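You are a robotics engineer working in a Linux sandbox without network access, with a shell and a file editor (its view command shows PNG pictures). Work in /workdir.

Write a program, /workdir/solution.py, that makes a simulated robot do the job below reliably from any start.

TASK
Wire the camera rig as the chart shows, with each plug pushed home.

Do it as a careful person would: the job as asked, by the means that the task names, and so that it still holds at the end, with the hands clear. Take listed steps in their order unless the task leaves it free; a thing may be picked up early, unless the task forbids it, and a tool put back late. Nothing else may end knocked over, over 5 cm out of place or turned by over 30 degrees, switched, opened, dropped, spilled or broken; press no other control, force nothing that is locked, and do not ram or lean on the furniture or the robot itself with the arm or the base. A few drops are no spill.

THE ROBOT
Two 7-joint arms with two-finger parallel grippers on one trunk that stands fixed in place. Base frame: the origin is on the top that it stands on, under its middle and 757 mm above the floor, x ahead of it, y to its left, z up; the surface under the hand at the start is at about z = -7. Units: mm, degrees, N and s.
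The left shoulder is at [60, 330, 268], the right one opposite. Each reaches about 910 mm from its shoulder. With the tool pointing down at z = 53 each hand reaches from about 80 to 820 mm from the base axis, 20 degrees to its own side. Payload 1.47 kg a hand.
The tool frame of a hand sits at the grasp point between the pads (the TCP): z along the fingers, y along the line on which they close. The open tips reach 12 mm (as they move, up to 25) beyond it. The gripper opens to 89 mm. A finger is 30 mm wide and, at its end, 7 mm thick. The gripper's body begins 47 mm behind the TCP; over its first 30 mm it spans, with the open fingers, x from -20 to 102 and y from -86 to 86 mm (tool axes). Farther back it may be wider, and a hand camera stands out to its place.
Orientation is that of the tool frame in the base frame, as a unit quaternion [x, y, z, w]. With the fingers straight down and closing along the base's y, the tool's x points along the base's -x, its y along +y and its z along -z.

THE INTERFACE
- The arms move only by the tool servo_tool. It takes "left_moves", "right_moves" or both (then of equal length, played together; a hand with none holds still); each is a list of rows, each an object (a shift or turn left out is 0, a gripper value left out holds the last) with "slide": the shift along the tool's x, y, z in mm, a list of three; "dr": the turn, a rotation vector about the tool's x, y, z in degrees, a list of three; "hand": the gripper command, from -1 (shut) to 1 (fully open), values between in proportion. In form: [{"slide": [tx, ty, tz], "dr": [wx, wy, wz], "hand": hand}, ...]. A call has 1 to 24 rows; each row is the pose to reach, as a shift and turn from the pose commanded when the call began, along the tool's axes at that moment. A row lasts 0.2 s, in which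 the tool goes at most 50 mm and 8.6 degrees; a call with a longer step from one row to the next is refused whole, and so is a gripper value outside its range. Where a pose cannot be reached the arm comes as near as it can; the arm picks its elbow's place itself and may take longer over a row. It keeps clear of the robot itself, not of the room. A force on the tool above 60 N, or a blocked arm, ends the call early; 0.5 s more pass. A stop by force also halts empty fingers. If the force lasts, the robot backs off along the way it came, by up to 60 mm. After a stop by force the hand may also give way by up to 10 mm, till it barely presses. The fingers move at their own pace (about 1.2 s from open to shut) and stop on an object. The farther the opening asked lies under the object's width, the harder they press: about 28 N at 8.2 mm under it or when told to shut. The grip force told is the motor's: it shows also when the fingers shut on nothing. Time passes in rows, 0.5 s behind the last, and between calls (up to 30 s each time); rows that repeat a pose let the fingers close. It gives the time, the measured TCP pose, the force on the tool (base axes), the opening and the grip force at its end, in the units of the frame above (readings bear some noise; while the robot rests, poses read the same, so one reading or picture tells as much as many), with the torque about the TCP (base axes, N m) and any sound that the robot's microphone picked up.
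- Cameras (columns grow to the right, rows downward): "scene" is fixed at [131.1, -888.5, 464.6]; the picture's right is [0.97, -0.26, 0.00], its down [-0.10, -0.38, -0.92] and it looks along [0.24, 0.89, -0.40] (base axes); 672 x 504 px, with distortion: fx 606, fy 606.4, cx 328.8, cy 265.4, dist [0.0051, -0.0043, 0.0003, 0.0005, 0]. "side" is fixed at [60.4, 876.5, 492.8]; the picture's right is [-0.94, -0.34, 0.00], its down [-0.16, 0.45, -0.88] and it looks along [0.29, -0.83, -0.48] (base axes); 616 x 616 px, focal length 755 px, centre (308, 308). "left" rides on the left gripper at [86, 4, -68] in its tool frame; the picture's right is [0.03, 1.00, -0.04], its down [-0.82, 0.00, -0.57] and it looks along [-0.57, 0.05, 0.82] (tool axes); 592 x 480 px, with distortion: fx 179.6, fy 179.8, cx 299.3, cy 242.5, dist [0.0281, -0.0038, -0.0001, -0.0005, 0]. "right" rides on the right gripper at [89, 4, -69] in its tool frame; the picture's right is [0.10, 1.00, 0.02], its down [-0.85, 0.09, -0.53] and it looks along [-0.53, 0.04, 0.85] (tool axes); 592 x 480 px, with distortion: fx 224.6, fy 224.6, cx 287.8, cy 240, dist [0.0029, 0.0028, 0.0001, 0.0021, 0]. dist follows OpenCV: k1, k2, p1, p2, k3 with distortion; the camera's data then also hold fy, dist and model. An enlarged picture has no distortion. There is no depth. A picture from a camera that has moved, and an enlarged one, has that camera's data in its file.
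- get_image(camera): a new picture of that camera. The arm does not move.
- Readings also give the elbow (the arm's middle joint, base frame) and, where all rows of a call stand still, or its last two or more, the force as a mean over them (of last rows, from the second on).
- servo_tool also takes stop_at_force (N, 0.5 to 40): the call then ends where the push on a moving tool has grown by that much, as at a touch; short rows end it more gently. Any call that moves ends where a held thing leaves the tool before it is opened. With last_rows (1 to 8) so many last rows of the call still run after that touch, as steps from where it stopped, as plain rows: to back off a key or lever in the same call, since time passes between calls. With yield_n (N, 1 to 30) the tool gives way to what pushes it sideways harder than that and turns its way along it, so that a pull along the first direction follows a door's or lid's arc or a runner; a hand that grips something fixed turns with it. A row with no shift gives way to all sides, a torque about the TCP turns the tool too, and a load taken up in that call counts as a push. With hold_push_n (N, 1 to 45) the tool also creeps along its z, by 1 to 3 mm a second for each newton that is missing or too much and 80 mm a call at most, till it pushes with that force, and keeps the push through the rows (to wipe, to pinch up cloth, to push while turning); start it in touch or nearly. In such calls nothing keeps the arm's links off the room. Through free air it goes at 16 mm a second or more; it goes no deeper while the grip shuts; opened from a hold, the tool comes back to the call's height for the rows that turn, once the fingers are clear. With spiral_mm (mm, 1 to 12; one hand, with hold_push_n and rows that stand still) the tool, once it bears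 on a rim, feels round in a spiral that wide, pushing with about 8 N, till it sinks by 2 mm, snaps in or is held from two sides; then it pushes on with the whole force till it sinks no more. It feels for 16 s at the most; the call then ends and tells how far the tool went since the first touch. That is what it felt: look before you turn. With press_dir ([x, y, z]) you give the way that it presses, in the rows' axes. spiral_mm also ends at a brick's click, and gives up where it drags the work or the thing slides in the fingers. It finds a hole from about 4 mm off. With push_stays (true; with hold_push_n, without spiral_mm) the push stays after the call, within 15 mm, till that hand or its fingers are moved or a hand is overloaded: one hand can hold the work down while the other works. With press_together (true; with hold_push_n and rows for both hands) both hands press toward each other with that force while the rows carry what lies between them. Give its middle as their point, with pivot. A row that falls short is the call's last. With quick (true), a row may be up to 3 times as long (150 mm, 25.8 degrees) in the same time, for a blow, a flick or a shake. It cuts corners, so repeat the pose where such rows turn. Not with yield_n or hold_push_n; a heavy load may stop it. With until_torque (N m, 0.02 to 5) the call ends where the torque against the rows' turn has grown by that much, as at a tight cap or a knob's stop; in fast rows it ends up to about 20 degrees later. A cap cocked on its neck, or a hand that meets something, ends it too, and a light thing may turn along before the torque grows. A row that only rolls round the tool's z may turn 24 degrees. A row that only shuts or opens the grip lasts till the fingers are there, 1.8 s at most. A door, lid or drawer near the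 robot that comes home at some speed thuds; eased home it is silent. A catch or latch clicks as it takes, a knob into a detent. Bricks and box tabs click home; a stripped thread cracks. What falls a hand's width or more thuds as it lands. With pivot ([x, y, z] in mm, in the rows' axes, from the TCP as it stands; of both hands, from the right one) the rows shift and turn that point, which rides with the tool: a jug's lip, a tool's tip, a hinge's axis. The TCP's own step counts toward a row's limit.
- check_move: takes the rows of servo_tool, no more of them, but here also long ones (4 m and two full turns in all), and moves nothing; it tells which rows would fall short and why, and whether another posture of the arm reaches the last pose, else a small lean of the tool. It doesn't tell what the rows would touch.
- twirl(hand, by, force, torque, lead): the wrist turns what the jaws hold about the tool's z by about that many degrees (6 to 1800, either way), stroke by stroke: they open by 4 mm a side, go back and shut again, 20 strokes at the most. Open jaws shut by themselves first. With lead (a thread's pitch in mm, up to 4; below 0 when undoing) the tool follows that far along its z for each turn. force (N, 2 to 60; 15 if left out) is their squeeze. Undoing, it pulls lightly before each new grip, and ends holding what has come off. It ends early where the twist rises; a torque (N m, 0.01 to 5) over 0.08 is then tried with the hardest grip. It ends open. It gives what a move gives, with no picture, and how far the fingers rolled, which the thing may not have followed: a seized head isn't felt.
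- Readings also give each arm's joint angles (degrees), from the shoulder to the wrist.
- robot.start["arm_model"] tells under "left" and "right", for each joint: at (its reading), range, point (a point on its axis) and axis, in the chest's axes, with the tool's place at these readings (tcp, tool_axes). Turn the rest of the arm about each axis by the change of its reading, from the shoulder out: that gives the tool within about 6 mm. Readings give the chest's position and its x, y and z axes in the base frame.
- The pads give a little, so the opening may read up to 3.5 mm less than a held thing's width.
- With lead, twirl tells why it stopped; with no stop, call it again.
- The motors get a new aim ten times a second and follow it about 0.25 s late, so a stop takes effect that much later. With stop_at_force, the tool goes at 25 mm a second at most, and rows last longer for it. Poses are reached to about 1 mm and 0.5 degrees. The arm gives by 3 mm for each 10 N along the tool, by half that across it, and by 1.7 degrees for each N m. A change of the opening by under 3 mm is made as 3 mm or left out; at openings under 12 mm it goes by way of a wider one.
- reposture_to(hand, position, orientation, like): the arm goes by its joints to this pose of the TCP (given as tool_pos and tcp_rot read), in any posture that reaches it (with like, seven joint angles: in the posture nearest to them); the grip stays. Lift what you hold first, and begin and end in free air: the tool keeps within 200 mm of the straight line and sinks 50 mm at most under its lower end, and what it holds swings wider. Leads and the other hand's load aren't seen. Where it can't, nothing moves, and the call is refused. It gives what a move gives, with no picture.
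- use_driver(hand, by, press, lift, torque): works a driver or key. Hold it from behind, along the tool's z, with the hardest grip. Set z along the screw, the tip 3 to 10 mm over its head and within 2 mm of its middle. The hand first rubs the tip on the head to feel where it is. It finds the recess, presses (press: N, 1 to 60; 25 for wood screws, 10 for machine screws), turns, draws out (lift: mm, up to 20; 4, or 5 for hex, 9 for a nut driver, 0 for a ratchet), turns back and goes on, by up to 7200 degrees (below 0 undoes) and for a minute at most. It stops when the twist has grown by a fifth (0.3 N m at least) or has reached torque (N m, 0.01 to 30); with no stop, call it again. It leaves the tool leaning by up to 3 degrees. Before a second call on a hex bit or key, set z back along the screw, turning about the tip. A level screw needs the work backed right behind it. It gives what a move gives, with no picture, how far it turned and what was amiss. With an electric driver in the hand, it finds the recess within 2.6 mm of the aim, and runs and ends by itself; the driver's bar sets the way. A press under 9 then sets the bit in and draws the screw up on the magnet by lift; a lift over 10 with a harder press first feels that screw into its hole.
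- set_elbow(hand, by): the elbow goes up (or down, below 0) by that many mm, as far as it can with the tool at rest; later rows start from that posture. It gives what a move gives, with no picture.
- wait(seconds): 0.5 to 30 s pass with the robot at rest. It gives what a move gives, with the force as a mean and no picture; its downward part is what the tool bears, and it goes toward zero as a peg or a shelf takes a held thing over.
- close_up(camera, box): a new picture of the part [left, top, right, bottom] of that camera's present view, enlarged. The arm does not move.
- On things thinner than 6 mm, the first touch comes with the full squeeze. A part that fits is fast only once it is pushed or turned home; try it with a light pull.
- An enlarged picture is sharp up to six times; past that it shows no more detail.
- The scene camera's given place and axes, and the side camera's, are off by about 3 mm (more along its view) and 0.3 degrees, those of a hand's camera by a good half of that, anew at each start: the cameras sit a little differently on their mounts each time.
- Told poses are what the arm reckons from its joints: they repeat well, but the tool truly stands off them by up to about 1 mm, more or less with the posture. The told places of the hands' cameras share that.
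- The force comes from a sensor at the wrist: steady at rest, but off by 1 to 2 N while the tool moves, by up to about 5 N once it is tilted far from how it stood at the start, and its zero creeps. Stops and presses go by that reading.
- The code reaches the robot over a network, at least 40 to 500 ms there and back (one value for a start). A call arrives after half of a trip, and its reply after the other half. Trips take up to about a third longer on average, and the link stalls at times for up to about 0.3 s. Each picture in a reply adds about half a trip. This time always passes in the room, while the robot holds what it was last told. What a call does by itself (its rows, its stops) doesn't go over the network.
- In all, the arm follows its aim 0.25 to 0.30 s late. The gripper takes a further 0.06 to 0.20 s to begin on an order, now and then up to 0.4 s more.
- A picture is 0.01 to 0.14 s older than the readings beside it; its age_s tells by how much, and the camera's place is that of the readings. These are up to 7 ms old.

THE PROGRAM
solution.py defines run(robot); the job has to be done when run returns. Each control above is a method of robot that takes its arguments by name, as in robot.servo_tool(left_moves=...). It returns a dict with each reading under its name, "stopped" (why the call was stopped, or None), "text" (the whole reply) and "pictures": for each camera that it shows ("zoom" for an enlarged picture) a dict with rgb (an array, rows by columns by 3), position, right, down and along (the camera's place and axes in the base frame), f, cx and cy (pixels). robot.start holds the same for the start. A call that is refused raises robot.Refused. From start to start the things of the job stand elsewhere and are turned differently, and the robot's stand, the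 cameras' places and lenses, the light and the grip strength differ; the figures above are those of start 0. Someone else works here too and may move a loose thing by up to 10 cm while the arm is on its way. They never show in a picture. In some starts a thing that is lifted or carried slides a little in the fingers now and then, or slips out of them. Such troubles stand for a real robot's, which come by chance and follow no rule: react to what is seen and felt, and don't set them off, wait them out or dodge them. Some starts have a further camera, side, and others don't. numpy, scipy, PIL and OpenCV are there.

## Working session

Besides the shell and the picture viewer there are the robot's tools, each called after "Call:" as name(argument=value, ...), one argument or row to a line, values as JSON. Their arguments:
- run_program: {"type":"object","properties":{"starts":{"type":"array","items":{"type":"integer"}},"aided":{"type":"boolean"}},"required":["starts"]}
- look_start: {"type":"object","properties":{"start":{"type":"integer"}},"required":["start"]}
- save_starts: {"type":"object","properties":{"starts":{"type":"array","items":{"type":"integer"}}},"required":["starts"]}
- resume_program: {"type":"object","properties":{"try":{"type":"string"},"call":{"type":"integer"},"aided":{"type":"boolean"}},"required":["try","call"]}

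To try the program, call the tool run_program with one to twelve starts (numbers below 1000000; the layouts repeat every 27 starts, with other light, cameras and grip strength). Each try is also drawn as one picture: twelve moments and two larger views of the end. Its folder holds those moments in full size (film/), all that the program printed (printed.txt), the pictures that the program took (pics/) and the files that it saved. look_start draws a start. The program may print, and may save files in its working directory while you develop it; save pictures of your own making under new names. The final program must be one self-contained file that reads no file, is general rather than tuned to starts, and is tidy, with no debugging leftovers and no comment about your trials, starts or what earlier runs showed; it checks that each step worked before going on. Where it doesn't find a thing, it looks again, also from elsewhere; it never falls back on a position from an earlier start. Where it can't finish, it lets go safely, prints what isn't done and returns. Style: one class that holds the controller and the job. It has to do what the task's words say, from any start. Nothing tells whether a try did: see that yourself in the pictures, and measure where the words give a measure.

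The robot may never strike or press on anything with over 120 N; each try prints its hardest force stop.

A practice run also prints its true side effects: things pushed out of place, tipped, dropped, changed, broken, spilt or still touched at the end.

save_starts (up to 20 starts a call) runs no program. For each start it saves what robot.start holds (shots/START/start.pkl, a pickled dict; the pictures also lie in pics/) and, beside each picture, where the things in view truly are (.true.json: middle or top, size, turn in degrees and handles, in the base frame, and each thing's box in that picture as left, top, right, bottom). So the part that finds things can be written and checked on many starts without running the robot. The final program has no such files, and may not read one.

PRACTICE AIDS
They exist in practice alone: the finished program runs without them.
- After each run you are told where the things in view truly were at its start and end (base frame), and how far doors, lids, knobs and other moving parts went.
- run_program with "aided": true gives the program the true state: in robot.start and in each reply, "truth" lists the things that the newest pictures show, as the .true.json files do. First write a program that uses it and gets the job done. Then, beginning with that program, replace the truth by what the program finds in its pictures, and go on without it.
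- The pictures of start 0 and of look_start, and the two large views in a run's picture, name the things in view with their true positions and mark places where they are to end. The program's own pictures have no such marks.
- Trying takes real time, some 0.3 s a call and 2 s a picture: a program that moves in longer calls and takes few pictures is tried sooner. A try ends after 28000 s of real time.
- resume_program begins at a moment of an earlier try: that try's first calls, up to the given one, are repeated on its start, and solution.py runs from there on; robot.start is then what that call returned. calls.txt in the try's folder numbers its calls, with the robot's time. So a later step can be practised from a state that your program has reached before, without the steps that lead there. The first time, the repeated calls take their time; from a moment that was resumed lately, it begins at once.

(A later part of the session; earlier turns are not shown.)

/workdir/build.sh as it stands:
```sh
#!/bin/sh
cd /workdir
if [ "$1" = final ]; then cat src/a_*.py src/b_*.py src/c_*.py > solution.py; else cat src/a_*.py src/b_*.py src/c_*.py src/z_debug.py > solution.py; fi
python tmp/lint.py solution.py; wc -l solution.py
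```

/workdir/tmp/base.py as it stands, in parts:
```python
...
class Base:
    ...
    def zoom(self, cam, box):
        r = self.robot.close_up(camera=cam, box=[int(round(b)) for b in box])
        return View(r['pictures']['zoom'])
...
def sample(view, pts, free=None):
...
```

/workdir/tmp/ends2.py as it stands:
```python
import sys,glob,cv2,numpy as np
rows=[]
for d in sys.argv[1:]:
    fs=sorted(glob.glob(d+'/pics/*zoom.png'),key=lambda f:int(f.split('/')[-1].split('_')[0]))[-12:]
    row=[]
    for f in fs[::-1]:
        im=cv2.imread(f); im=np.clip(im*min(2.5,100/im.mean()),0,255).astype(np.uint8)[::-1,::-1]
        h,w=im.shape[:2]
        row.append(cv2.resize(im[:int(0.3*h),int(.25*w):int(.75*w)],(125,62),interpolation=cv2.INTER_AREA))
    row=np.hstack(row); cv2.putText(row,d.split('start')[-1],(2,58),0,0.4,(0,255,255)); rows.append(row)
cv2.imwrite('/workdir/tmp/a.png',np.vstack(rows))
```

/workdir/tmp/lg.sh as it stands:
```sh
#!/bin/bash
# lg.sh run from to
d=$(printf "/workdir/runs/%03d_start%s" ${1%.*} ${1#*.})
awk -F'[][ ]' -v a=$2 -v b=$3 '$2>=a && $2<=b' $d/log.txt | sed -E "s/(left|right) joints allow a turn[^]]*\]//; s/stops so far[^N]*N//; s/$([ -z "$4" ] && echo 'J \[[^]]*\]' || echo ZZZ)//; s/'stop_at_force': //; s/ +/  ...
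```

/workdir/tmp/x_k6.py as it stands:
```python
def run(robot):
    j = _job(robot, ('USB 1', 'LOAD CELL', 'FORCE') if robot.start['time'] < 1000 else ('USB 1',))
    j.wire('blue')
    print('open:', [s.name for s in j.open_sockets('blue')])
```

Call:
resume_program(
  try="066_start828980",
  call=497,
)

```text
start 828980: the program ran to its end; ended at 1331 s after 85 calls; force stops 0; side effects: none; picture: runs/067_start828980/film.png
truly, at the start (base frame, mm): red lead middle [250.0, 195.0, -6.0]; red plug middle [383.0, 239.0, -2.0], turned -90.0 degrees; red plug middle [382.0, 150.0, -2.0], turned -90.0 degrees; blue lead middle [185.0, 432.0, -6.0]; blue plug middle [269.0, 418.0, -2.0], turned -160.0 degrees; blue plug middle [259.0, 287.0, -2.0], turned -151.0 degrees; black lead middle [222.0, 155.0, -5.0]; black plug middle [340.0, 180.0, -2.0], turned -113.0 degrees; black plug middle [344.0, 111.0, -2.0], turned -78.0 degrees; green lead middle [271.0, -128.0, -6.0]; green plug middle [368.0, -147.0, -2.0], turned -63.0 degrees; green plug middle [410.0, -65.0, -2.0], turned -77.0 degrees; white lead middle [293.0, 44.0, -6.0]; white plug middle [391.0, -29.0, -2.0], turned -101.0 degrees; white plug middle [435.0, 90.0, -2.0], turned -82.0 degrees; yellow lead middle [243.0, -281.0, -6.0]
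truly, at the end (base frame, mm): red lead middle [361.0, 343.0, 5.0]; red plug middle [460.0, 486.0, 25.0], turned -86.0 degrees; red plug middle [479.0, 207.0, 25.0], turned -87.0 degrees; blue lead middle [322.0, 297.0, 2.0]; blue plug middle [456.0, 390.0, 25.0], turned -86.0 degrees; blue plug middle [385.0, 138.0, 1.0], turned -147.0 degrees; black lead middle [355.0, 197.0, 8.0]; black plug middle [463.0, 296.0, 25.0], turned -86.0 degrees; black plug middle [475.0, 117.0, 26.0], turned -84.0 degrees; green lead middle [368.0, -23.0, 6.0]; green plug middle [491.0, -103.0, 25.0], turned -86.0 degrees; green plug middle [479.0, 74.0, 25.0], turned -86.0 degrees; white lead middle [379.0, -89.0, 7.0]; white plug middle [496.0, -198.0, 25.0], turned -87.0 degrees; white plug middle [480.0, 30.0, 25.0], turned -86.0 degrees; yellow lead middle [243.0, -281.0, -6.0]
look [409.3 139.1  -0.6 -28.    0.   91.4] bend [-28. -34. -37. -40. -46. -49. -52. -55. -55.]
opening 13.3
look [384.5 140.9   2.1 -35.   -2.2  81. ] bend [-35. -44. -47. -47. -50. -56. -56. -62. -62.]
opening 13.3
look [389.7 139.3  -0.6 -32.    0.   90.3] bend [-32. -41. -44. -47. -50. -53. -56. -59. -62.]
opening 13.3
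look [386.  137.3  -0.6 -35.2   0.   91.9] bend [-35. -44. -44. -47. -53. -56. -59. -62. -65.]
```

```bash
cd /workdir && cp tmp/final_050.py solution.py
```

```text
(no output)
```

```bash
cd /workdir && ./build.sh final && diff tmp/final_050.py solution.py; ./build.sh >/dev/null && cat tmp/x_head.py tmp/x_k6.py >> solution.py
```

```text
1641 solution.py
62a63
> DROOP = 40.0  # of a plug that is carried by its cord
66a68
> PRESS_TIME = 30.0  # seconds, in which a kink gives way between the fingers
848a851,853
>     def has_cord(self, hand):
>         return self.is_holding(hand) and self.opening(hand) < CORD + 1.8
> 
1201a1207,1210
>     def lift_of(self, lying):
>         """How much higher a plug is than one that lies flat on the mat."""
>         return lying[2] - self.origin[2] - BODY_HEIGHT / 2
> 
1204,1205c1213,1215
<         roll = lying[5] if abs(lying[5]) < 65 else lying[5] - 90 * np.sign(lying[5])
<         tilt = lying[3], np.clip(lying[4], -25, 15), np.clip(roll, -45, 45)
---
>         steepest = 33 + 12 * ramp(self.lift_of(lying), 3, 5)
>         roll = lying[5] if abs(lying[5]) < steepest + 18 else lying[5] - 90 * np.sign(lying[5])
>         tilt = lying[3], np.clip(lying[4], -25, 15), np.clip(roll, -steepest, steepest)
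1321a1332,1333
>                 if self.unkink(way.hand, exact):
>                     return None
1374,1375c1386
<             on_cord = self.is_holding(hand) and self.opening(hand) < CORD + 1.8
<             if on_cord if way.part == "cord" else self.has(hand, kind.width, BODY_HEIGHT):
---
>             if self.has_cord(hand) if way.part == "cord" else self.has(hand, kind.width, BODY_HEIGHT):
1380a1392,1406
>     def unkink(self, hand, plug):
>         """Presses a kink in the cord flat that holds a plug on its side; False if there is none to get at."""
>         bend = plug.cord[:8]
>         grip = wound(self.cord_grip(bend.mean(0)), self.pose(hand)[3])
>         if abs(plug.pose[5]) < 35 or np.ptp(bend[:, 2]) < 25 or self.missed(plug.colour, grip, by_cord=True):
>             return False
>         if self.lift_of(plug.pose) > 3 or strain(hand, grip) > 1 or not self.clears_rig(grip, WIDE_OPENING):
>             return False
>         self.note_miss(plug, "cord", grip)
>         if self.land(hand, grip, WIDE_OPENING) < 5:
>             self.set_fingers(hand, 0)
>             self.reading = self.ask("wait", seconds=PRESS_TIME)
>         self.let_go(hand, WIDE_OPENING)
>         return True
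> 
1414c1440,1441
<         return self.pull_along(hand, at_height(goal, max(self.origin[2] + CARRY_HEIGHT, goal[2])), goal, pace=20.0)
---
>         high = self.origin[2] + CARRY_HEIGHT + DROOP * self.has_cord(hand)
>         return self.pull_along(hand, at_height(goal, max(high, goal[2])), goal, pace=20.0)
```

Call:
resume_program(
  try="052_start828980",
  call=369,
)

```text
start 828980: the program ran to its end; ended at 963 s after 89 calls; force stops 0; side effects: none; picture: runs/068_start828980/film.png
truly, at the start (base frame, mm): red lead middle [250.0, 195.0, -6.0]; red plug middle [383.0, 239.0, -2.0], turned -90.0 degrees; red plug middle [382.0, 150.0, -2.0], turned -90.0 degrees; blue lead middle [185.0, 432.0, -6.0]; blue plug middle [269.0, 418.0, -2.0], turned -160.0 degrees; blue plug middle [259.0, 287.0, -2.0], turned -151.0 degrees; black lead middle [222.0, 155.0, -5.0]; black plug middle [340.0, 180.0, -2.0], turned -113.0 degrees; black plug middle [344.0, 111.0, -2.0], turned -78.0 degrees; green lead middle [271.0, -128.0, -6.0]; green plug middle [368.0, -147.0, -2.0], turned -63.0 degrees; green plug middle [410.0, -65.0, -2.0], turned -77.0 degrees; white lead middle [293.0, 44.0, -6.0]; white plug middle [391.0, -29.0, -2.0], turned -101.0 degrees; white plug middle [435.0, 90.0, -2.0], turned -82.0 degrees; yellow lead middle [243.0, -281.0, -6.0]
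truly, at the end (base frame, mm): red lead middle [362.0, 343.0, 5.0]; red plug middle [460.0, 486.0, 25.0], turned -86.0 degrees; red plug middle [479.0, 207.0, 25.0], turned -86.0 degrees; blue lead middle [356.0, 273.0, 6.0]; blue plug middle [456.0, 390.0, 25.0], turned -86.0 degrees; blue plug middle [472.0, 162.0, 25.0], turned -86.0 degrees; black lead middle [354.0, 200.0, 4.0]; black plug middle [463.0, 296.0, 25.0], turned -86.0 degrees; black plug middle [474.0, 118.0, 24.0], turned -86.0 degrees; green lead middle [368.0, -23.0, 6.0]; green plug middle [491.0, -103.0, 25.0], turned -86.0 degrees; green plug middle [479.0, 74.0, 25.0], turned -86.0 degrees; white lead middle [379.0, -89.0, 7.0]; white plug middle [496.0, -198.0, 25.0], turned -87.0 degrees; white plug middle [480.0, 30.0, 25.0], turned -86.0 degrees; yellow lead middle [243.0, -281.0, -6.0]
open: []
```

```bash
cd /workdir && ./build.sh final && cp solution.py tmp/final_069.py && rm -rf tmp/src_069 && cp -r src tmp/src_069; tmp/lg.sh 68.828980 0 400 | grep -E 'close_look \{|unkink True|< grip False|< fetch \{|insert' | cut -c1-130 | head -12; python - <<'E'
import random,glob
used={int(d.split('start')[-1]) for d in glob.glob('runs/*start*')}
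random.seed(69); s=[n for n in random.sample(range(10000,1000000),30) if n not in used][:24]
print(s[:12]); print(s[12:])
E
```

```text
1641 solution.py
[9 785] < close_look {colour=blue pose=[385.4 238.3 7.6 56.9 10.6 70.2]}
[14 794] < fetch {hand=left grip=[372.6 231.7 25.4 56.9 10.6 -19.8] part=body direct=False roll=-50.00 back_out=27.00 behind=0 dra
[31 829] < close_look {colour=blue pose=[408.3 159. 2.4 14.1 -1.3 68.6]}
[36 837] < fetch {hand=left grip=[398. 164.9 23.6 14.1 -1.3 -21.4] part=body direct=False roll=-50.00 back_out=0 behind=0 drag=Fal
[47 860] < close_look {colour=blue pose=[414.5 161.9 -0.6 15.4 0. 67.3]}
[54 910] < unkink True
[66 926] < close_look {colour=blue pose=[420.4 147.2 -0.6 -27.1 0. 17.3]}
[71 934] < fetch {hand=left grip=[409. 144.8 22.7 -27.1 0. 17.3] part=body direct=True roll=0.00 back_out=0 behind=0 drag=False co
[84 954] < insert True
[727478, 49116, 110492, 850320, 185022, 79914, 644518, 371357, 353970, 974561, 969051, 925480]
[836331, 843366, 916699, 585883, 444669, 497395, 879104, 459153, 604590, 468907, 880961, 554676]
```

```bash
cd /workdir && sed -i 's/self.lift_of(plug.pose) > 3 or/self.lift_of(plug.pose) > 3.5 or/' src/c_job.py && ./build.sh final && cp solution.py tmp/final_069.py && rm -rf tmp/src_069 && cp -r src tmp/src_069 && python -c "import solution" && awk 'length>120' solution.py | wc -l
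```

```text
1641 solution.py
0
```

Call:
run_program(
  starts=[828980,727478,49116,110492,850320,185022,79914,644518,371357,353970,974561,969051],
)

```text
start 828980: the program ran to its end; ended at 971 s after 489 calls; force stops 0; side effects: none; picture: runs/069_start828980/film.png
truly, at the start (base frame, mm): red lead middle [250.0, 195.0, -6.0]; red plug middle [383.0, 239.0, -2.0], turned -90.0 degrees; red plug middle [382.0, 150.0, -2.0], turned -90.0 degrees; blue lead middle [185.0, 432.0, -6.0]; blue plug middle [269.0, 418.0, -2.0], turned -160.0 degrees; blue plug middle [259.0, 287.0, -2.0], turned -151.0 degrees; black lead middle [222.0, 155.0, -5.0]; black plug middle [340.0, 180.0, -2.0], turned -113.0 degrees; black plug middle [344.0, 111.0, -2.0], turned -78.0 degrees; green lead middle [271.0, -128.0, -6.0]; green plug middle [368.0, -147.0, -2.0], turned -63.0 degrees; green plug middle [410.0, -65.0, -2.0], turned -77.0 degrees; white lead middle [293.0, 44.0, -6.0]; white plug middle [391.0, -29.0, -2.0], turned -101.0 degrees; white plug middle [435.0, 90.0, -2.0], turned -82.0 degrees; yellow lead middle [243.0, -281.0, -6.0]
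truly, at the end (base frame, mm): red lead middle [360.0, 340.0, 6.0]; red plug middle [459.0, 486.0, 25.0], turned -86.0 degrees; red plug middle [478.0, 207.0, 25.0], turned -87.0 degrees; blue lead middle [355.0, 271.0, 7.0]; blue plug middle [456.0, 390.0, 25.0], turned -85.0 degrees; blue plug middle [472.0, 162.0, 25.0], turned -86.0 degrees; black lead middle [353.0, 200.0, 6.0]; black plug middle [462.0, 296.0, 25.0], turned -86.0 degrees; black plug middle [475.0, 118.0, 24.0], turned -86.0 degrees; green lead middle [368.0, -24.0, 5.0]; green plug middle [491.0, -103.0, 25.0], turned -87.0 degrees; green plug middle [479.0, 74.0, 25.0], turned -85.0 degrees; white lead middle [379.0, -90.0, 7.0]; white plug middle [496.0, -198.0, 25.0], turned -87.0 degrees; white plug middle [480.0, 30.0, 25.0], turned -86.0 degrees; yellow lead middle [394.0, -162.0, 9.0]
All twelve plugs are home.

start 727478: the program ran to its end; ended at 1146 s after 492 calls; force stops 0; side effects: none; picture: runs/069_start727478/film.png
truly, at the start (base frame, mm): red lead middle [256.0, 215.0, -6.0]; red plug middle [391.0, 237.0, -2.0], turned -110.0 degrees; red plug middle [377.0, 151.0, -2.0], turned -102.0 degrees; blue lead middle [275.0, 330.0, -6.0]; blue plug middle [380.0, 380.0, -2.0], turned -49.0 degrees; blue plug middle [402.0, 308.0, -2.0], turned -90.0 degrees; black lead middle [320.0, -39.0, -5.0]; black plug middle [395.0, 78.0, -2.0], turned -54.0 degrees; black plug middle [451.0, -35.0, -2.0], turned -48.0 degrees; green lead middle [328.0, -165.0, -6.0]; green plug middle [417.0, -270.0, -2.0], turned -137.0 degrees; green plug middle [419.0, -218.0, -2.0], turned -152.0 degrees; white lead middle [302.0, -49.0, -5.0]; white plug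 middle [423.0, -134.0, -2.0], turned -122.0 degrees; white plug middle [410.0, -34.0, -2.0], turned -106.0 degrees; yellow lead middle [257.0, -430.0, -6.0]
truly, at the end (base frame, mm): red lead middle [387.0, 230.0, 7.0]; red plug middle [500.0, 371.0, 24.0], turned -93.0 degrees; red plug middle [485.0, 88.0, 24.0], turned -93.0 degrees; blue lead middle [377.0, 145.0, 13.0]; blue plug middle [485.0, 276.0, 24.0], turned -92.0 degrees; blue plug middle [473.0, 46.0, 24.0], turned -94.0 degrees; black lead middle [360.0, 90.0, 7.0]; black plug middle [480.0, 181.0, 24.0], turned -90.0 degrees; black plug middle [471.0, 3.0, 24.0], turned -91.0 degrees; green lead middle [353.0, -143.0, 4.0]; green plug middle [461.0, -218.0, 24.0], turned -93.0 degrees; green plug middle [470.0, -40.0, 24.0], turned -92.0 degrees; white lead middle [354.0, -183.0, 8.0]; white plug middle [454.0, -313.0, 24.0], turned -94.0 degrees; white plug middle [466.0, -82.0, 24.0], turned -93.0 degrees; yellow lead middle [359.0, -260.0, 10.0]
All twelve plugs are home.

start 49116: the program ran to its end; ended at 890 s after 440 calls; force stops 0; side effects: none; picture: runs/069_start49116/film.png
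truly, at the start (base frame, mm): red lead middle [324.0, 213.0, 4.0]; red plug middle [465.0, 212.0, 6.0], turned -118.0 degrees; red plug middle [412.0, 94.0, 6.0], turned -117.0 degrees; blue lead middle [313.0, 294.0, 2.0]; blue plug middle [385.0, 409.0, 5.0], turned -47.0 degrees; blue plug middle [427.0, 334.0, 5.0], turned -48.0 degrees; black lead middle [278.0, 38.0, 3.0]; black plug middle [396.0, -11.0, 6.0], turned -138.0 degrees; black plug middle [353.0, -56.0, 6.0], turned -117.0 degrees; green lead middle [171.0, -118.0, 3.0]; green plug middle [272.0, -221.0, 5.0], turned -133.0 degrees; green plug middle [262.0, -137.0, 5.0], turned -163.0 degrees; white lead middle [198.0, -1.0, 2.0]; white plug middle [312.0, -70.0, 5.0], turned -104.0 degrees; white plug middle [320.0, 25.0, 6.0], turned -95.0 degrees; yellow lead middle [143.0, -202.0, 4.0]
truly, at the end (base frame, mm): red lead middle [401.0, 256.0, 17.0]; red plug middle [539.0, 380.0, 32.0], turned -104.0 degrees; red plug middle [468.0, 103.0, 32.0], turned -104.0 degrees; blue lead middle [381.0, 218.0, 16.0]; blue plug middle [506.0, 290.0, 31.0], turned -104.0 degrees; blue plug middle [449.0, 66.0, 32.0], turned -107.0 degrees; black lead middle [350.0, 116.0, 15.0]; black plug middle [482.0, 198.0, 32.0], turned -103.0 degrees; black plug middle [438.0, 25.0, 32.0], turned -104.0 degrees; green lead middle [296.0, -104.0, 14.0]; green plug middle [386.0, -190.0, 32.0], turned -104.0 degrees; green plug middle [430.0, -17.0, 32.0], turned -103.0 degrees; white lead middle [289.0, -148.0, 15.0]; white plug middle [359.0, -282.0, 32.0], turned -103.0 degrees; white plug middle [418.0, -56.0, 32.0], turned -105.0 degrees; yellow lead middle [283.0, -203.0, 17.0]
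All twelve plugs are home.

start 110492: the program ran to its end; ended at 923 s after 463 calls; force stops 0; side effects: none; picture: runs/069_start110492/film.png
truly, at the start (base frame, mm): red lead middle [285.0, 44.0, -4.0]; red plug middle [430.0, 107.0, 0.0], turned -60.0 degrees; red plug middle [369.0, 45.0, 0.0], turned -35.0 degrees; blue lead middle [328.0, 302.0, -4.0]; blue plug middle [467.0, 232.0, 0.0], turned -137.0 degrees; blue plug middle [357.0, 204.0, 0.0], turned -127.0 degrees; black lead middle [338.0, -46.0, -4.0]; black plug middle [446.0, 24.0, 0.0], turned -71.0 degrees; black plug middle [463.0, -48.0, 0.0], turned -86.0 degrees; green lead middle [213.0, -223.0, -2.0]; green plug middle [329.0, -296.0, 0.0], turned -95.0 degrees; green plug middle [340.0, -176.0, 0.0], turned -103.0 degrees; white lead middle [256.0, -157.0, -4.0]; white plug middle [365.0, -214.0, 0.0], turned -90.0 degrees; white plug middle [381.0, -102.0, 0.0], turned -58.0 degrees; yellow lead middle [243.0, -330.0, -4.0]
truly, at the end (base frame, mm): red lead middle [409.0, 134.0, 10.0]; red plug middle [538.0, 249.0, 26.0], turned -100.0 degrees; red plug middle [488.0, -31.0, 26.0], turned -100.0 degrees; blue lead middle [384.0, 58.0, 10.0]; blue plug middle [511.0, 158.0, 27.0], turned -100.0 degrees; blue plug middle [471.0, -70.0, 27.0], turned -102.0 degrees; black lead middle [365.0, -9.0, 9.0]; black plug middle [494.0, 64.0, 26.0], turned -100.0 degrees; black plug middle [464.0, -112.0, 26.0], turned -101.0 degrees; green lead middle [330.0, -242.0, 6.0]; green plug middle [427.0, -330.0, 26.0], turned -100.0 degrees; green plug middle [458.0, -154.0, 26.0], turned -99.0 degrees; white lead middle [327.0, -277.0, 10.0]; white plug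 middle [409.0, -422.0, 26.0], turned -103.0 degrees; white plug middle [449.0, -196.0, 26.0], turned -99.0 degrees; yellow lead middle [322.0, -359.0, 7.0]
All twelve plugs are home.

start 850320: the program ran to its end; ended at 1053 s after 488 calls; force stops 0; side effects: none; picture: runs/069_start850320/film.png
truly, at the start (base frame, mm): red lead middle [305.0, 376.0, 3.0]; red plug middle [427.0, 344.0, 5.0], turned -124.0 degrees; red plug middle [413.0, 287.0, 5.0], turned -124.0 degrees; blue lead middle [270.0, 411.0, 1.0]; blue plug middle [348.0, 513.0, 4.0], turned -58.0 degrees; blue plug middle [395.0, 439.0, 4.0], turned -58.0 degrees; black lead middle [314.0, 154.0, 1.0]; black plug middle [432.0, 204.0, 5.0], turned -87.0 degrees; black plug middle [437.0, 116.0, 5.0], turned -87.0 degrees; green lead middle [213.0, -21.0, 1.0]; green plug middle [328.0, -30.0, 4.0], turned -85.0 degrees; green plug middle [340.0, 4.0, 4.0], turned -87.0 degrees; white lead middle [306.0, 144.0, 3.0]; white plug middle [392.0, 36.0, 4.0], turned -132.0 degrees; white plug middle [443.0, 174.0, 4.0], turned -99.0 degrees; yellow lead middle [257.0, -302.0, 1.0]
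truly, at the end (base frame, mm): red lead middle [374.0, 325.0, 15.0]; red plug middle [477.0, 480.0, 31.0], turned -90.0 degrees; red plug middle [476.0, 194.0, 31.0], turned -90.0 degrees; blue lead middle [362.0, 283.0, 15.0]; blue plug middle [467.0, 386.0, 31.0], turned -91.0 degrees; blue plug middle [466.0, 153.0, 31.0], turned -92.0 degrees; black lead middle [354.0, 198.0, 12.0]; black plug middle [465.0, 290.0, 30.0], turned -91.0 degrees; black plug middle [466.0, 111.0, 30.0], turned -91.0 degrees; green lead middle [350.0, -25.0, 12.0]; green plug middle [466.0, -109.0, 30.0], turned -91.0 degrees; green plug middle [467.0, 69.0, 30.0], turned -89.0 degrees; white lead middle [358.0, -94.0, 15.0]; white plug middle [463.0, -204.0, 31.0], turned -91.0 degrees; white plug middle [465.0, 28.0, 30.0], turned -91.0 degrees; yellow lead middle [368.0, -155.0, 14.0]
All twelve plugs are home.

start 185022: the program ran to its end; ended at 867 s after 415 calls; force stops 0; side effects: none; picture: runs/069_start185022/film.png
truly, at the start (base frame, mm): red lead middle [189.0, 122.0, 1.0]; red plug middle [321.0, 183.0, 5.0], turned -76.0 degrees; red plug middle [311.0, 100.0, 5.0], turned -62.0 degrees; blue lead middle [221.0, 374.0, 1.0]; blue plug middle [345.0, 422.0, 5.0], turned -108.0 degrees; blue plug middle [305.0, 237.0, 5.0], turned -144.0 degrees; black lead middle [256.0, 108.0, 2.0]; black plug middle [402.0, 135.0, 5.0], turned -97.0 degrees; black plug middle [341.0, 24.0, 5.0], turned -120.0 degrees; green lead middle [212.0, -217.0, 2.0]; green plug middle [351.0, -171.0, 5.0], turned -51.0 degrees; green plug middle [240.0, -87.0, 5.0], turned -50.0 degrees; white lead middle [308.0, -192.0, 1.0]; white plug middle [436.0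, -204.0, 5.0], turned -76.0 degrees; white plug middle [414.0, -119.0, 5.0], turned -76.0 degrees; yellow lead middle [223.0, -353.0, 1.0]
truly, at the end (base frame, mm): red lead middle [318.0, 198.0, 11.0]; red plug middle [404.0, 350.0, 31.0], turned -82.0 degrees; red plug middle [441.0, 68.0, 31.0], turned -83.0 degrees; blue lead middle [314.0, 125.0, 15.0]; blue plug middle [406.0, 254.0, 32.0], turned -82.0 degrees; blue plug middle [436.0, 25.0, 31.0], turned -83.0 degrees; black lead middle [317.0, 50.0, 13.0]; black plug middle [419.0, 160.0, 31.0], turned -82.0 degrees; black plug middle [442.0, -17.0, 31.0], turned -84.0 degrees; green lead middle [346.0, -168.0, 13.0]; green plug middle [472.0, -236.0, 31.0], turned -83.0 degrees; green plug middle [449.0, -59.0, 31.0], turned -82.0 degrees; white lead middle [361.0, -226.0, 14.0]; white plug middle [482.0, -329.0, 31.0], turned -87.0 degrees; white plug middle [453.0, -101.0, 31.0], turned -83.0 degrees; yellow lead middle [380.0, -296.0, 15.0]
All twelve plugs are home.

start 79914: the program ran to its end; ended at 959 s after 442 calls; force stops 0; side effects: none; picture: runs/069_start79914/film.png
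truly, at the start (base frame, mm): red lead middle [340.0, 314.0, -4.0]; red plug middle [488.0, 377.0, 0.0], turned -83.0 degrees; red plug middle [441.0, 229.0, 0.0], turned -111.0 degrees; blue lead middle [298.0, 507.0, -4.0]; blue plug middle [415.0, 456.0, 0.0], turned -135.0 degrees; blue plug middle [378.0, 429.0, 0.0], turned -106.0 degrees; black lead middle [293.0, 148.0, -4.0]; black plug middle [419.0, 182.0, 0.0], turned -94.0 degrees; black plug middle [399.0, 144.0, 0.0], turned -59.0 degrees; green lead middle [251.0, -37.0, -2.0]; green plug middle [305.0, -124.0, 0.0], turned -97.0 degrees; green plug middle [393.0, -78.0, 0.0], turned -134.0 degrees; white lead middle [311.0, 22.0, -4.0]; white plug middle [388.0, 4.0, 0.0], turned -46.0 degrees; white plug middle [445.0, 80.0, 0.0], turned -62.0 degrees; yellow lead middle [194.0, -217.0, -4.0]
truly, at the end (base frame, mm): red lead middle [438.0, 352.0, 7.0]; red plug middle [563.0, 482.0, 25.0], turned -99.0 degrees; red plug middle [517.0, 198.0, 25.0], turned -100.0 degrees; blue lead middle [414.0, 291.0, 11.0]; blue plug middle [539.0, 390.0, 26.0], turned -99.0 degrees; blue plug middle [501.0, 159.0, 25.0], turned -100.0 degrees; black lead middle [396.0, 227.0, 8.0]; black plug middle [523.0, 296.0, 25.0], turned -98.0 degrees; black plug middle [495.0, 119.0, 25.0], turned -99.0 degrees; green lead middle [361.0, 5.0, 8.0]; green plug middle [461.0, -99.0, 25.0], turned -99.0 degrees; green plug middle [490.0, 78.0, 25.0], turned -99.0 degrees; white lead middle [360.0, -54.0, 8.0]; white plug middle [444.0, -192.0, 25.0], turned -99.0 degrees; white plug middle [481.0, 38.0, 25.0], turned -98.0 degrees; yellow lead middle [359.0, -125.0, 10.0]
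All twelve plugs are home.

start 644518: the program ran to its end; ended at 891 s after 391 calls; force stops 0; side effects: none; picture: runs/069_start644518/film.png
truly, at the start (base frame, mm): red lead middle [283.0, 177.0, 2.0]; red plug middle [421.0, 158.0, 6.0], turned -116.0 degrees; red plug middle [382.0, 79.0, 6.0], turned -114.0 degrees; blue lead middle [299.0, 252.0, 4.0]; blue plug middle [332.0, 400.0, 6.0], turned -22.0 degrees; blue plug middle [409.0, 293.0, 6.0], turned -30.0 degrees; black lead middle [287.0, 96.0, 3.0]; black plug middle [409.0, 119.0, 6.0], turned -102.0 degrees; black plug middle [404.0, 28.0, 6.0], turned -102.0 degrees; green lead middle [225.0, -208.0, 3.0]; green plug middle [338.0, -259.0, 6.0], turned -89.0 degrees; green plug middle [357.0, -144.0, 6.0], turned -74.0 degrees; white lead middle [266.0, -8.0, 2.0]; white plug middle [350.0, -102.0, 6.0], turned -110.0 degrees; white plug middle [385.0, -44.0, 6.0], turned -135.0 degrees; yellow lead middle [232.0, -228.0, 2.0]
truly, at the end (base frame, mm): red lead middle [410.0, 228.0, 19.0]; red plug middle [527.0, 377.0, 33.0], turned -98.0 degrees; red plug middle [487.0, 98.0, 33.0], turned -98.0 degrees; blue lead middle [379.0, 186.0, 16.0]; blue plug middle [503.0, 284.0, 33.0], turned -97.0 degrees; blue plug middle [471.0, 57.0, 32.0], turned -99.0 degrees; black lead middle [364.0, 124.0, 14.0]; black plug middle [490.0, 190.0, 33.0], turned -98.0 degrees; black plug middle [465.0, 14.0, 33.0], turned -100.0 degrees; green lead middle [331.0, -104.0, 13.0]; green plug middle [435.0, -205.0, 33.0], turned -99.0 degrees; green plug middle [460.0, -30.0, 33.0], turned -96.0 degrees; white lead middle [328.0, -167.0, 16.0]; white plug middle [420.0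, -298.0, 33.0], turned -101.0 degrees; white plug middle [452.0, -72.0, 34.0], turned -97.0 degrees; yellow lead middle [330.0, -237.0, 15.0]
All twelve plugs are home.

start 371357: the program ran to its end; ended at 887 s after 454 calls; force stops 0; side effects: none; picture: runs/069_start371357/film.png
truly, at the start (base frame, mm): red lead middle [250.0, 195.0, -6.0]; red plug middle [383.0, 239.0, -2.0], turned -90.0 degrees; red plug middle [382.0, 150.0, -2.0], turned -90.0 degrees; blue lead middle [187.0, 433.0, -6.0]; blue plug middle [265.0, 419.0, -2.0], turned -165.0 degrees; blue plug middle [259.0, 286.0, -2.0], turned -155.0 degrees; black lead middle [223.0, 154.0, -5.0]; black plug middle [340.0, 179.0, -2.0], turned -114.0 degrees; black plug middle [344.0, 111.0, -2.0], turned -76.0 degrees; green lead middle [270.0, -131.0, -6.0]; green plug middle [360.0, -146.0, -2.0], turned -54.0 degrees; green plug middle [411.0, -64.0, -2.0], turned -79.0 degrees; white lead middle [293.0, 45.0, -6.0]; white plug middle [391.0, -29.0, -2.0], turned -102.0 degrees; white plug middle [435.0, 90.0, -2.0], turned -82.0 degrees; yellow lead middle [243.0, -279.0, -6.0]
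truly, at the end (base frame, mm): red lead middle [361.0, 340.0, 6.0]; red plug middle [460.0, 486.0, 25.0], turned -86.0 degrees; red plug middle [478.0, 207.0, 25.0], turned -86.0 degrees; blue lead middle [355.0, 268.0, 8.0]; blue plug middle [456.0, 390.0, 25.0], turned -86.0 degrees; blue plug middle [471.0, 162.0, 25.0], turned -88.0 degrees; black lead middle [353.0, 200.0, 6.0]; black plug middle [462.0, 296.0, 24.0], turned -86.0 degrees; black plug middle [474.0, 118.0, 25.0], turned -86.0 degrees; green lead middle [368.0, -24.0, 6.0]; green plug middle [491.0, -103.0, 25.0], turned -86.0 degrees; green plug middle [479.0, 74.0, 25.0], turned -86.0 degrees; white lead middle [379.0, -89.0, 7.0]; white plug middle [496.0, -198.0, 25.0], turned -86.0 degrees; white plug middle [480.0, 30.0, 25.0], turned -86.0 degrees; yellow lead middle [394.0, -162.0, 9.0]
All twelve plugs are home.

start 353970: the program ran to its end; ended at 1048 s after 440 calls; force stops 0; side effects: none; picture: runs/069_start353970/film.png
truly, at the start (base frame, mm): red lead middle [126.0, 147.0, -4.0]; red plug middle [200.0, 224.0, -1.0], turned -79.0 degrees; red plug middle [258.0, 219.0, -1.0], turned -49.0 degrees; blue lead middle [234.0, 322.0, -4.0]; blue plug middle [257.0, 427.0, -1.0], turned -41.0 degrees; blue plug middle [336.0, 419.0, -1.0], turned -28.0 degrees; black lead middle [191.0, -5.0, -4.0]; black plug middle [287.0, 83.0, -1.0], turned -44.0 degrees; black plug middle [293.0, 38.0, -1.0], turned -43.0 degrees; green lead middle [191.0, -141.0, -3.0]; green plug middle [281.0, -213.0, -1.0], turned -93.0 degrees; green plug middle [339.0, -86.0, -1.0], turned -80.0 degrees; white lead middle [240.0, -98.0, -4.0]; white plug middle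 [368.0, -113.0, -1.0], turned -77.0 degrees; white plug middle [348.0, -27.0, -1.0], turned -77.0 degrees; yellow lead middle [265.0, -340.0, -4.0]
truly, at the end (base frame, mm): red lead middle [299.0, 278.0, 11.0]; red plug middle [394.0, 429.0, 26.0], turned -85.0 degrees; red plug middle [417.0, 145.0, 26.0], turned -86.0 degrees; blue lead middle [293.0, 213.0, 9.0]; blue plug middle [391.0, 334.0, 26.0], turned -85.0 degrees; blue plug middle [410.0, 102.0, 26.0], turned -86.0 degrees; black lead middle [292.0, 145.0, 7.0]; black plug middle [399.0, 239.0, 26.0], turned -85.0 degrees; black plug middle [413.0, 61.0, 25.0], turned -86.0 degrees; green lead middle [309.0, -81.0, 8.0]; green plug middle [432.0, -159.0, 26.0], turned -86.0 degrees; green plug middle [418.0, 19.0, 26.0], turned -84.0 degrees; white lead middle [321.0, -145.0, 8.0]; white plug middle [438.0, -254.0, 26.0], turned -86.0 degrees; white plug middle [420.0, -23.0, 25.0], turned -85.0 degrees; yellow lead middle [338.0, -213.0, 10.0]
All twelve plugs are home.

start 974561: the program ran to its end; ended at 1092 s after 535 calls; force stops 0; side effects: none; picture: runs/069_start974561/film.png
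truly, at the start (base frame, mm): red lead middle [256.0, 179.0, -5.0]; red plug middle [352.0, 250.0, -2.0], turned -69.0 degrees; red plug middle [403.0, 199.0, -2.0], turned -81.0 degrees; blue lead middle [233.0, 400.0, -5.0]; blue plug middle [339.0, 485.0, -2.0], turned -61.0 degrees; blue plug middle [361.0, 349.0, -2.0], turned -100.0 degrees; black lead middle [238.0, 59.0, -4.0]; black plug middle [338.0, 140.0, -2.0], turned -70.0 degrees; black plug middle [368.0, 57.0, -1.0], turned -72.0 degrees; green lead middle [236.0, -154.0, -5.0]; green plug middle [351.0, -191.0, -2.0], turned -54.0 degrees; green plug middle [354.0, -124.0, -2.0], turned -107.0 degrees; white lead middle [288.0, -13.0, -3.0]; white plug middle [407.0, -88.0, -2.0], turned -113.0 degrees; white plug middle [390.0, -27.0, -2.0], turned -125.0 degrees; yellow lead middle [265.0, -328.0, -5.0]
truly, at the end (base frame, mm): red lead middle [345.0, 278.0, 9.0]; red plug middle [453.0, 423.0, 25.0], turned -90.0 degrees; red plug middle [452.0, 141.0, 25.0], turned -90.0 degrees; blue lead middle [340.0, 234.0, 11.0]; blue plug middle [442.0, 329.0, 25.0], turned -90.0 degrees; blue plug middle [442.0, 98.0, 25.0], turned -90.0 degrees; black lead middle [341.0, 112.0, 6.0]; black plug middle [442.0, 233.0, 25.0], turned -89.0 degrees; black plug middle [442.0, 55.0, 25.0], turned -89.0 degrees; green lead middle [377.0, -37.0, 16.0]; green plug middle [444.0, -166.0, 25.0], turned -90.0 degrees; green plug middle [443.0, 13.0, 25.0], turned -92.0 degrees; white lead middle [365.0, -101.0, 12.0]; white plug middle [442.0, -260.0, 25.0], turned -92.0 degrees; white plug middle [442.0, -31.0, 25.0], turned -90.0 degrees; yellow lead middle [344.0, -213.0, 7.0]
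All twelve plugs are home.

start 969051: the program ran to its end; ended at 1155 s after 466 calls; force stops 0; side effects: none; picture: runs/069_start969051/film.png
truly, at the start (base frame, mm): red lead middle [340.0, 314.0, -4.0]; red plug middle [488.0, 377.0, 0.0], turned -83.0 degrees; red plug middle [442.0, 228.0, 0.0], turned -111.0 degrees; blue lead middle [297.0, 507.0, -4.0]; blue plug middle [415.0, 456.0, 0.0], turned -132.0 degrees; blue plug middle [379.0, 428.0, 0.0], turned -108.0 degrees; black lead middle [294.0, 148.0, -4.0]; black plug middle [419.0, 182.0, 0.0], turned -94.0 degrees; black plug middle [401.0, 144.0, 0.0], turned -62.0 degrees; green lead middle [252.0, -33.0, -2.0]; green plug middle [308.0, -127.0, 0.0], turned -104.0 degrees; green plug middle [391.0, -75.0, 0.0], turned -134.0 degrees; white lead middle [304.0, 26.0, -4.0]; white plug middle [398.0, -12.0, 0.0], turned -67.0 degrees; white plug middle [435.0, 68.0, 0.0], turned -71.0 degrees; yellow lead middle [194.0, -217.0, -4.0]
truly, at the end (base frame, mm): red lead middle [438.0, 353.0, 7.0]; red plug middle [563.0, 482.0, 25.0], turned -99.0 degrees; red plug middle [517.0, 197.0, 25.0], turned -100.0 degrees; blue lead middle [415.0, 285.0, 8.0]; blue plug middle [539.0, 390.0, 25.0], turned -99.0 degrees; blue plug middle [501.0, 159.0, 25.0], turned -99.0 degrees; black lead middle [398.0, 200.0, 9.0]; black plug middle [523.0, 295.0, 25.0], turned -97.0 degrees; black plug middle [494.0, 119.0, 25.0], turned -99.0 degrees; green lead middle [361.0, 5.0, 8.0]; green plug middle [461.0, -99.0, 25.0], turned -99.0 degrees; green plug middle [490.0, 78.0, 25.0], turned -99.0 degrees; white lead middle [360.0, -53.0, 9.0]; white plug middle [444.0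, -193.0, 25.0], turned -100.0 degrees; white plug middle [482.0, 38.0, 25.0], turned -99.0 degrees; yellow lead middle [360.0, -125.0, 10.0]
All twelve plugs are home.
```

```bash
cd /workdir && cmp solution.py runs/069_start969051/solution.py && echo "solution.py is the file that ran" && grep -n -E "open\(|pickle|imwrite|truth|_log|_D\[" solution.py; python tmp/ends2.py runs/069_*
```

```text
solution.py is the file that ran
```

View /workdir/tmp/a.png

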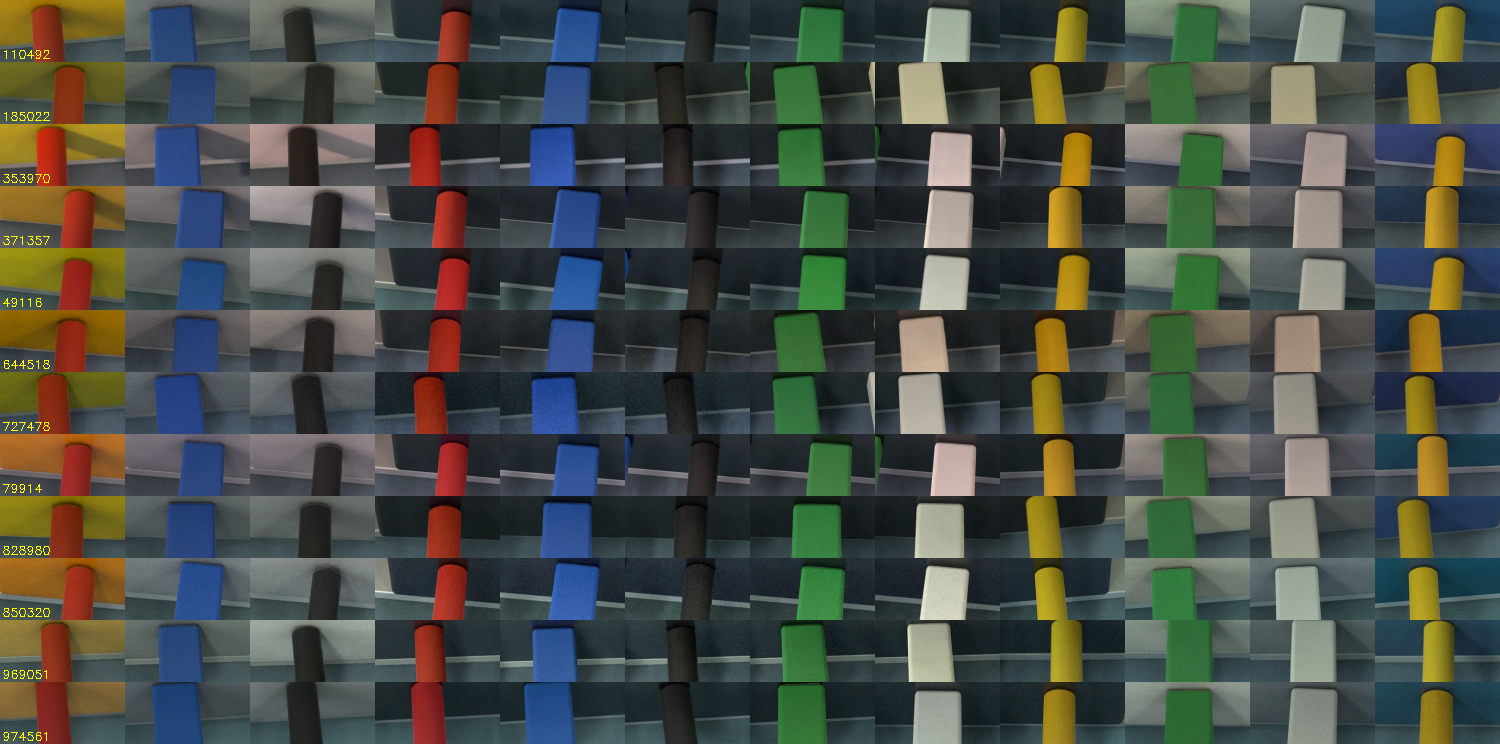

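```bash
cd /workdir && python - <<'E'
import glob,cv2,numpy as np
rows=[]
for d,ks in (('runs/069_start969051',(6,8,9,11)),('runs/069_start974561',(0,1,2,3)),('runs/069_start974561',(4,5,6,7))):
    fs=sorted(glob.glob(d+'/pics/*zoom.png'),key=lambda f:int(f.split('/')[-1].split('_')[0]))[-12:][::-1]
    row=[]
    for k in ks:
        im=cv2.imread(fs[k]); im=np.clip(im*min(2.5,110/im.mean()),0,255).astype(np.uint8)[::-1,::-1]; h,w=im.shape[:2]
        row.append(cv2.copyMakeBorder(cv2.resize(im[:int(.42*h),int(.2*w):int(.8*w)],(300,170)),8,0,0,4,0,value=(255,255,255)))
    rows.append(np.hstack(row))
cv2.imwrite('tmp/a.png',np.vstack(rows))
E
tail -1 runs/069_start969051/calls.txt; tail -1 runs/069_start974561/calls.txt
```

```text
466 1154.4 s servo_tool
535 1092.0 s servo_tool
```

View /workdir/tmp/a.png

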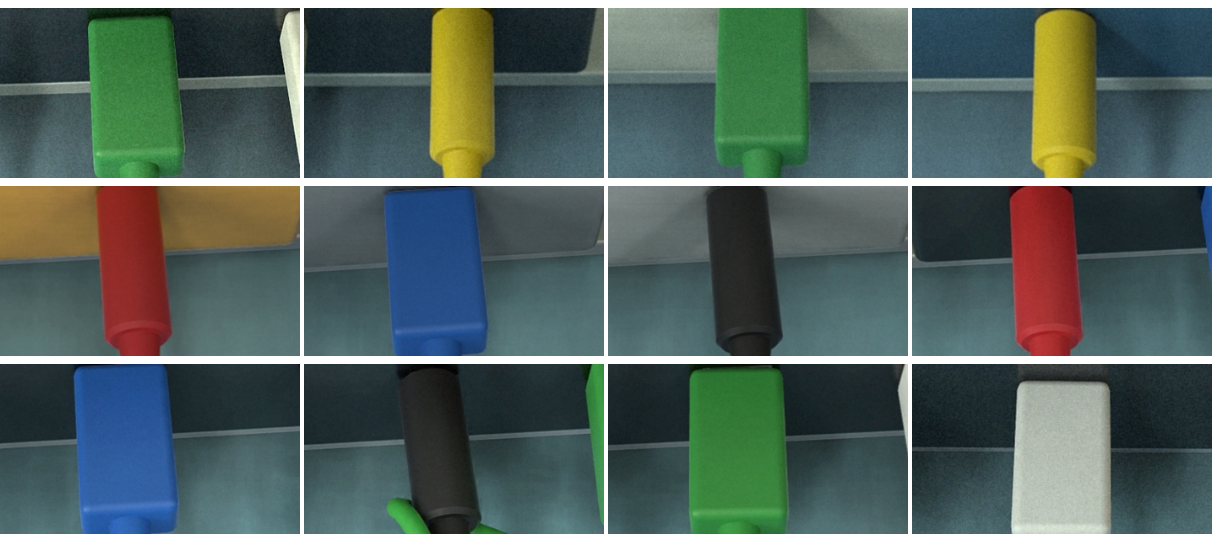

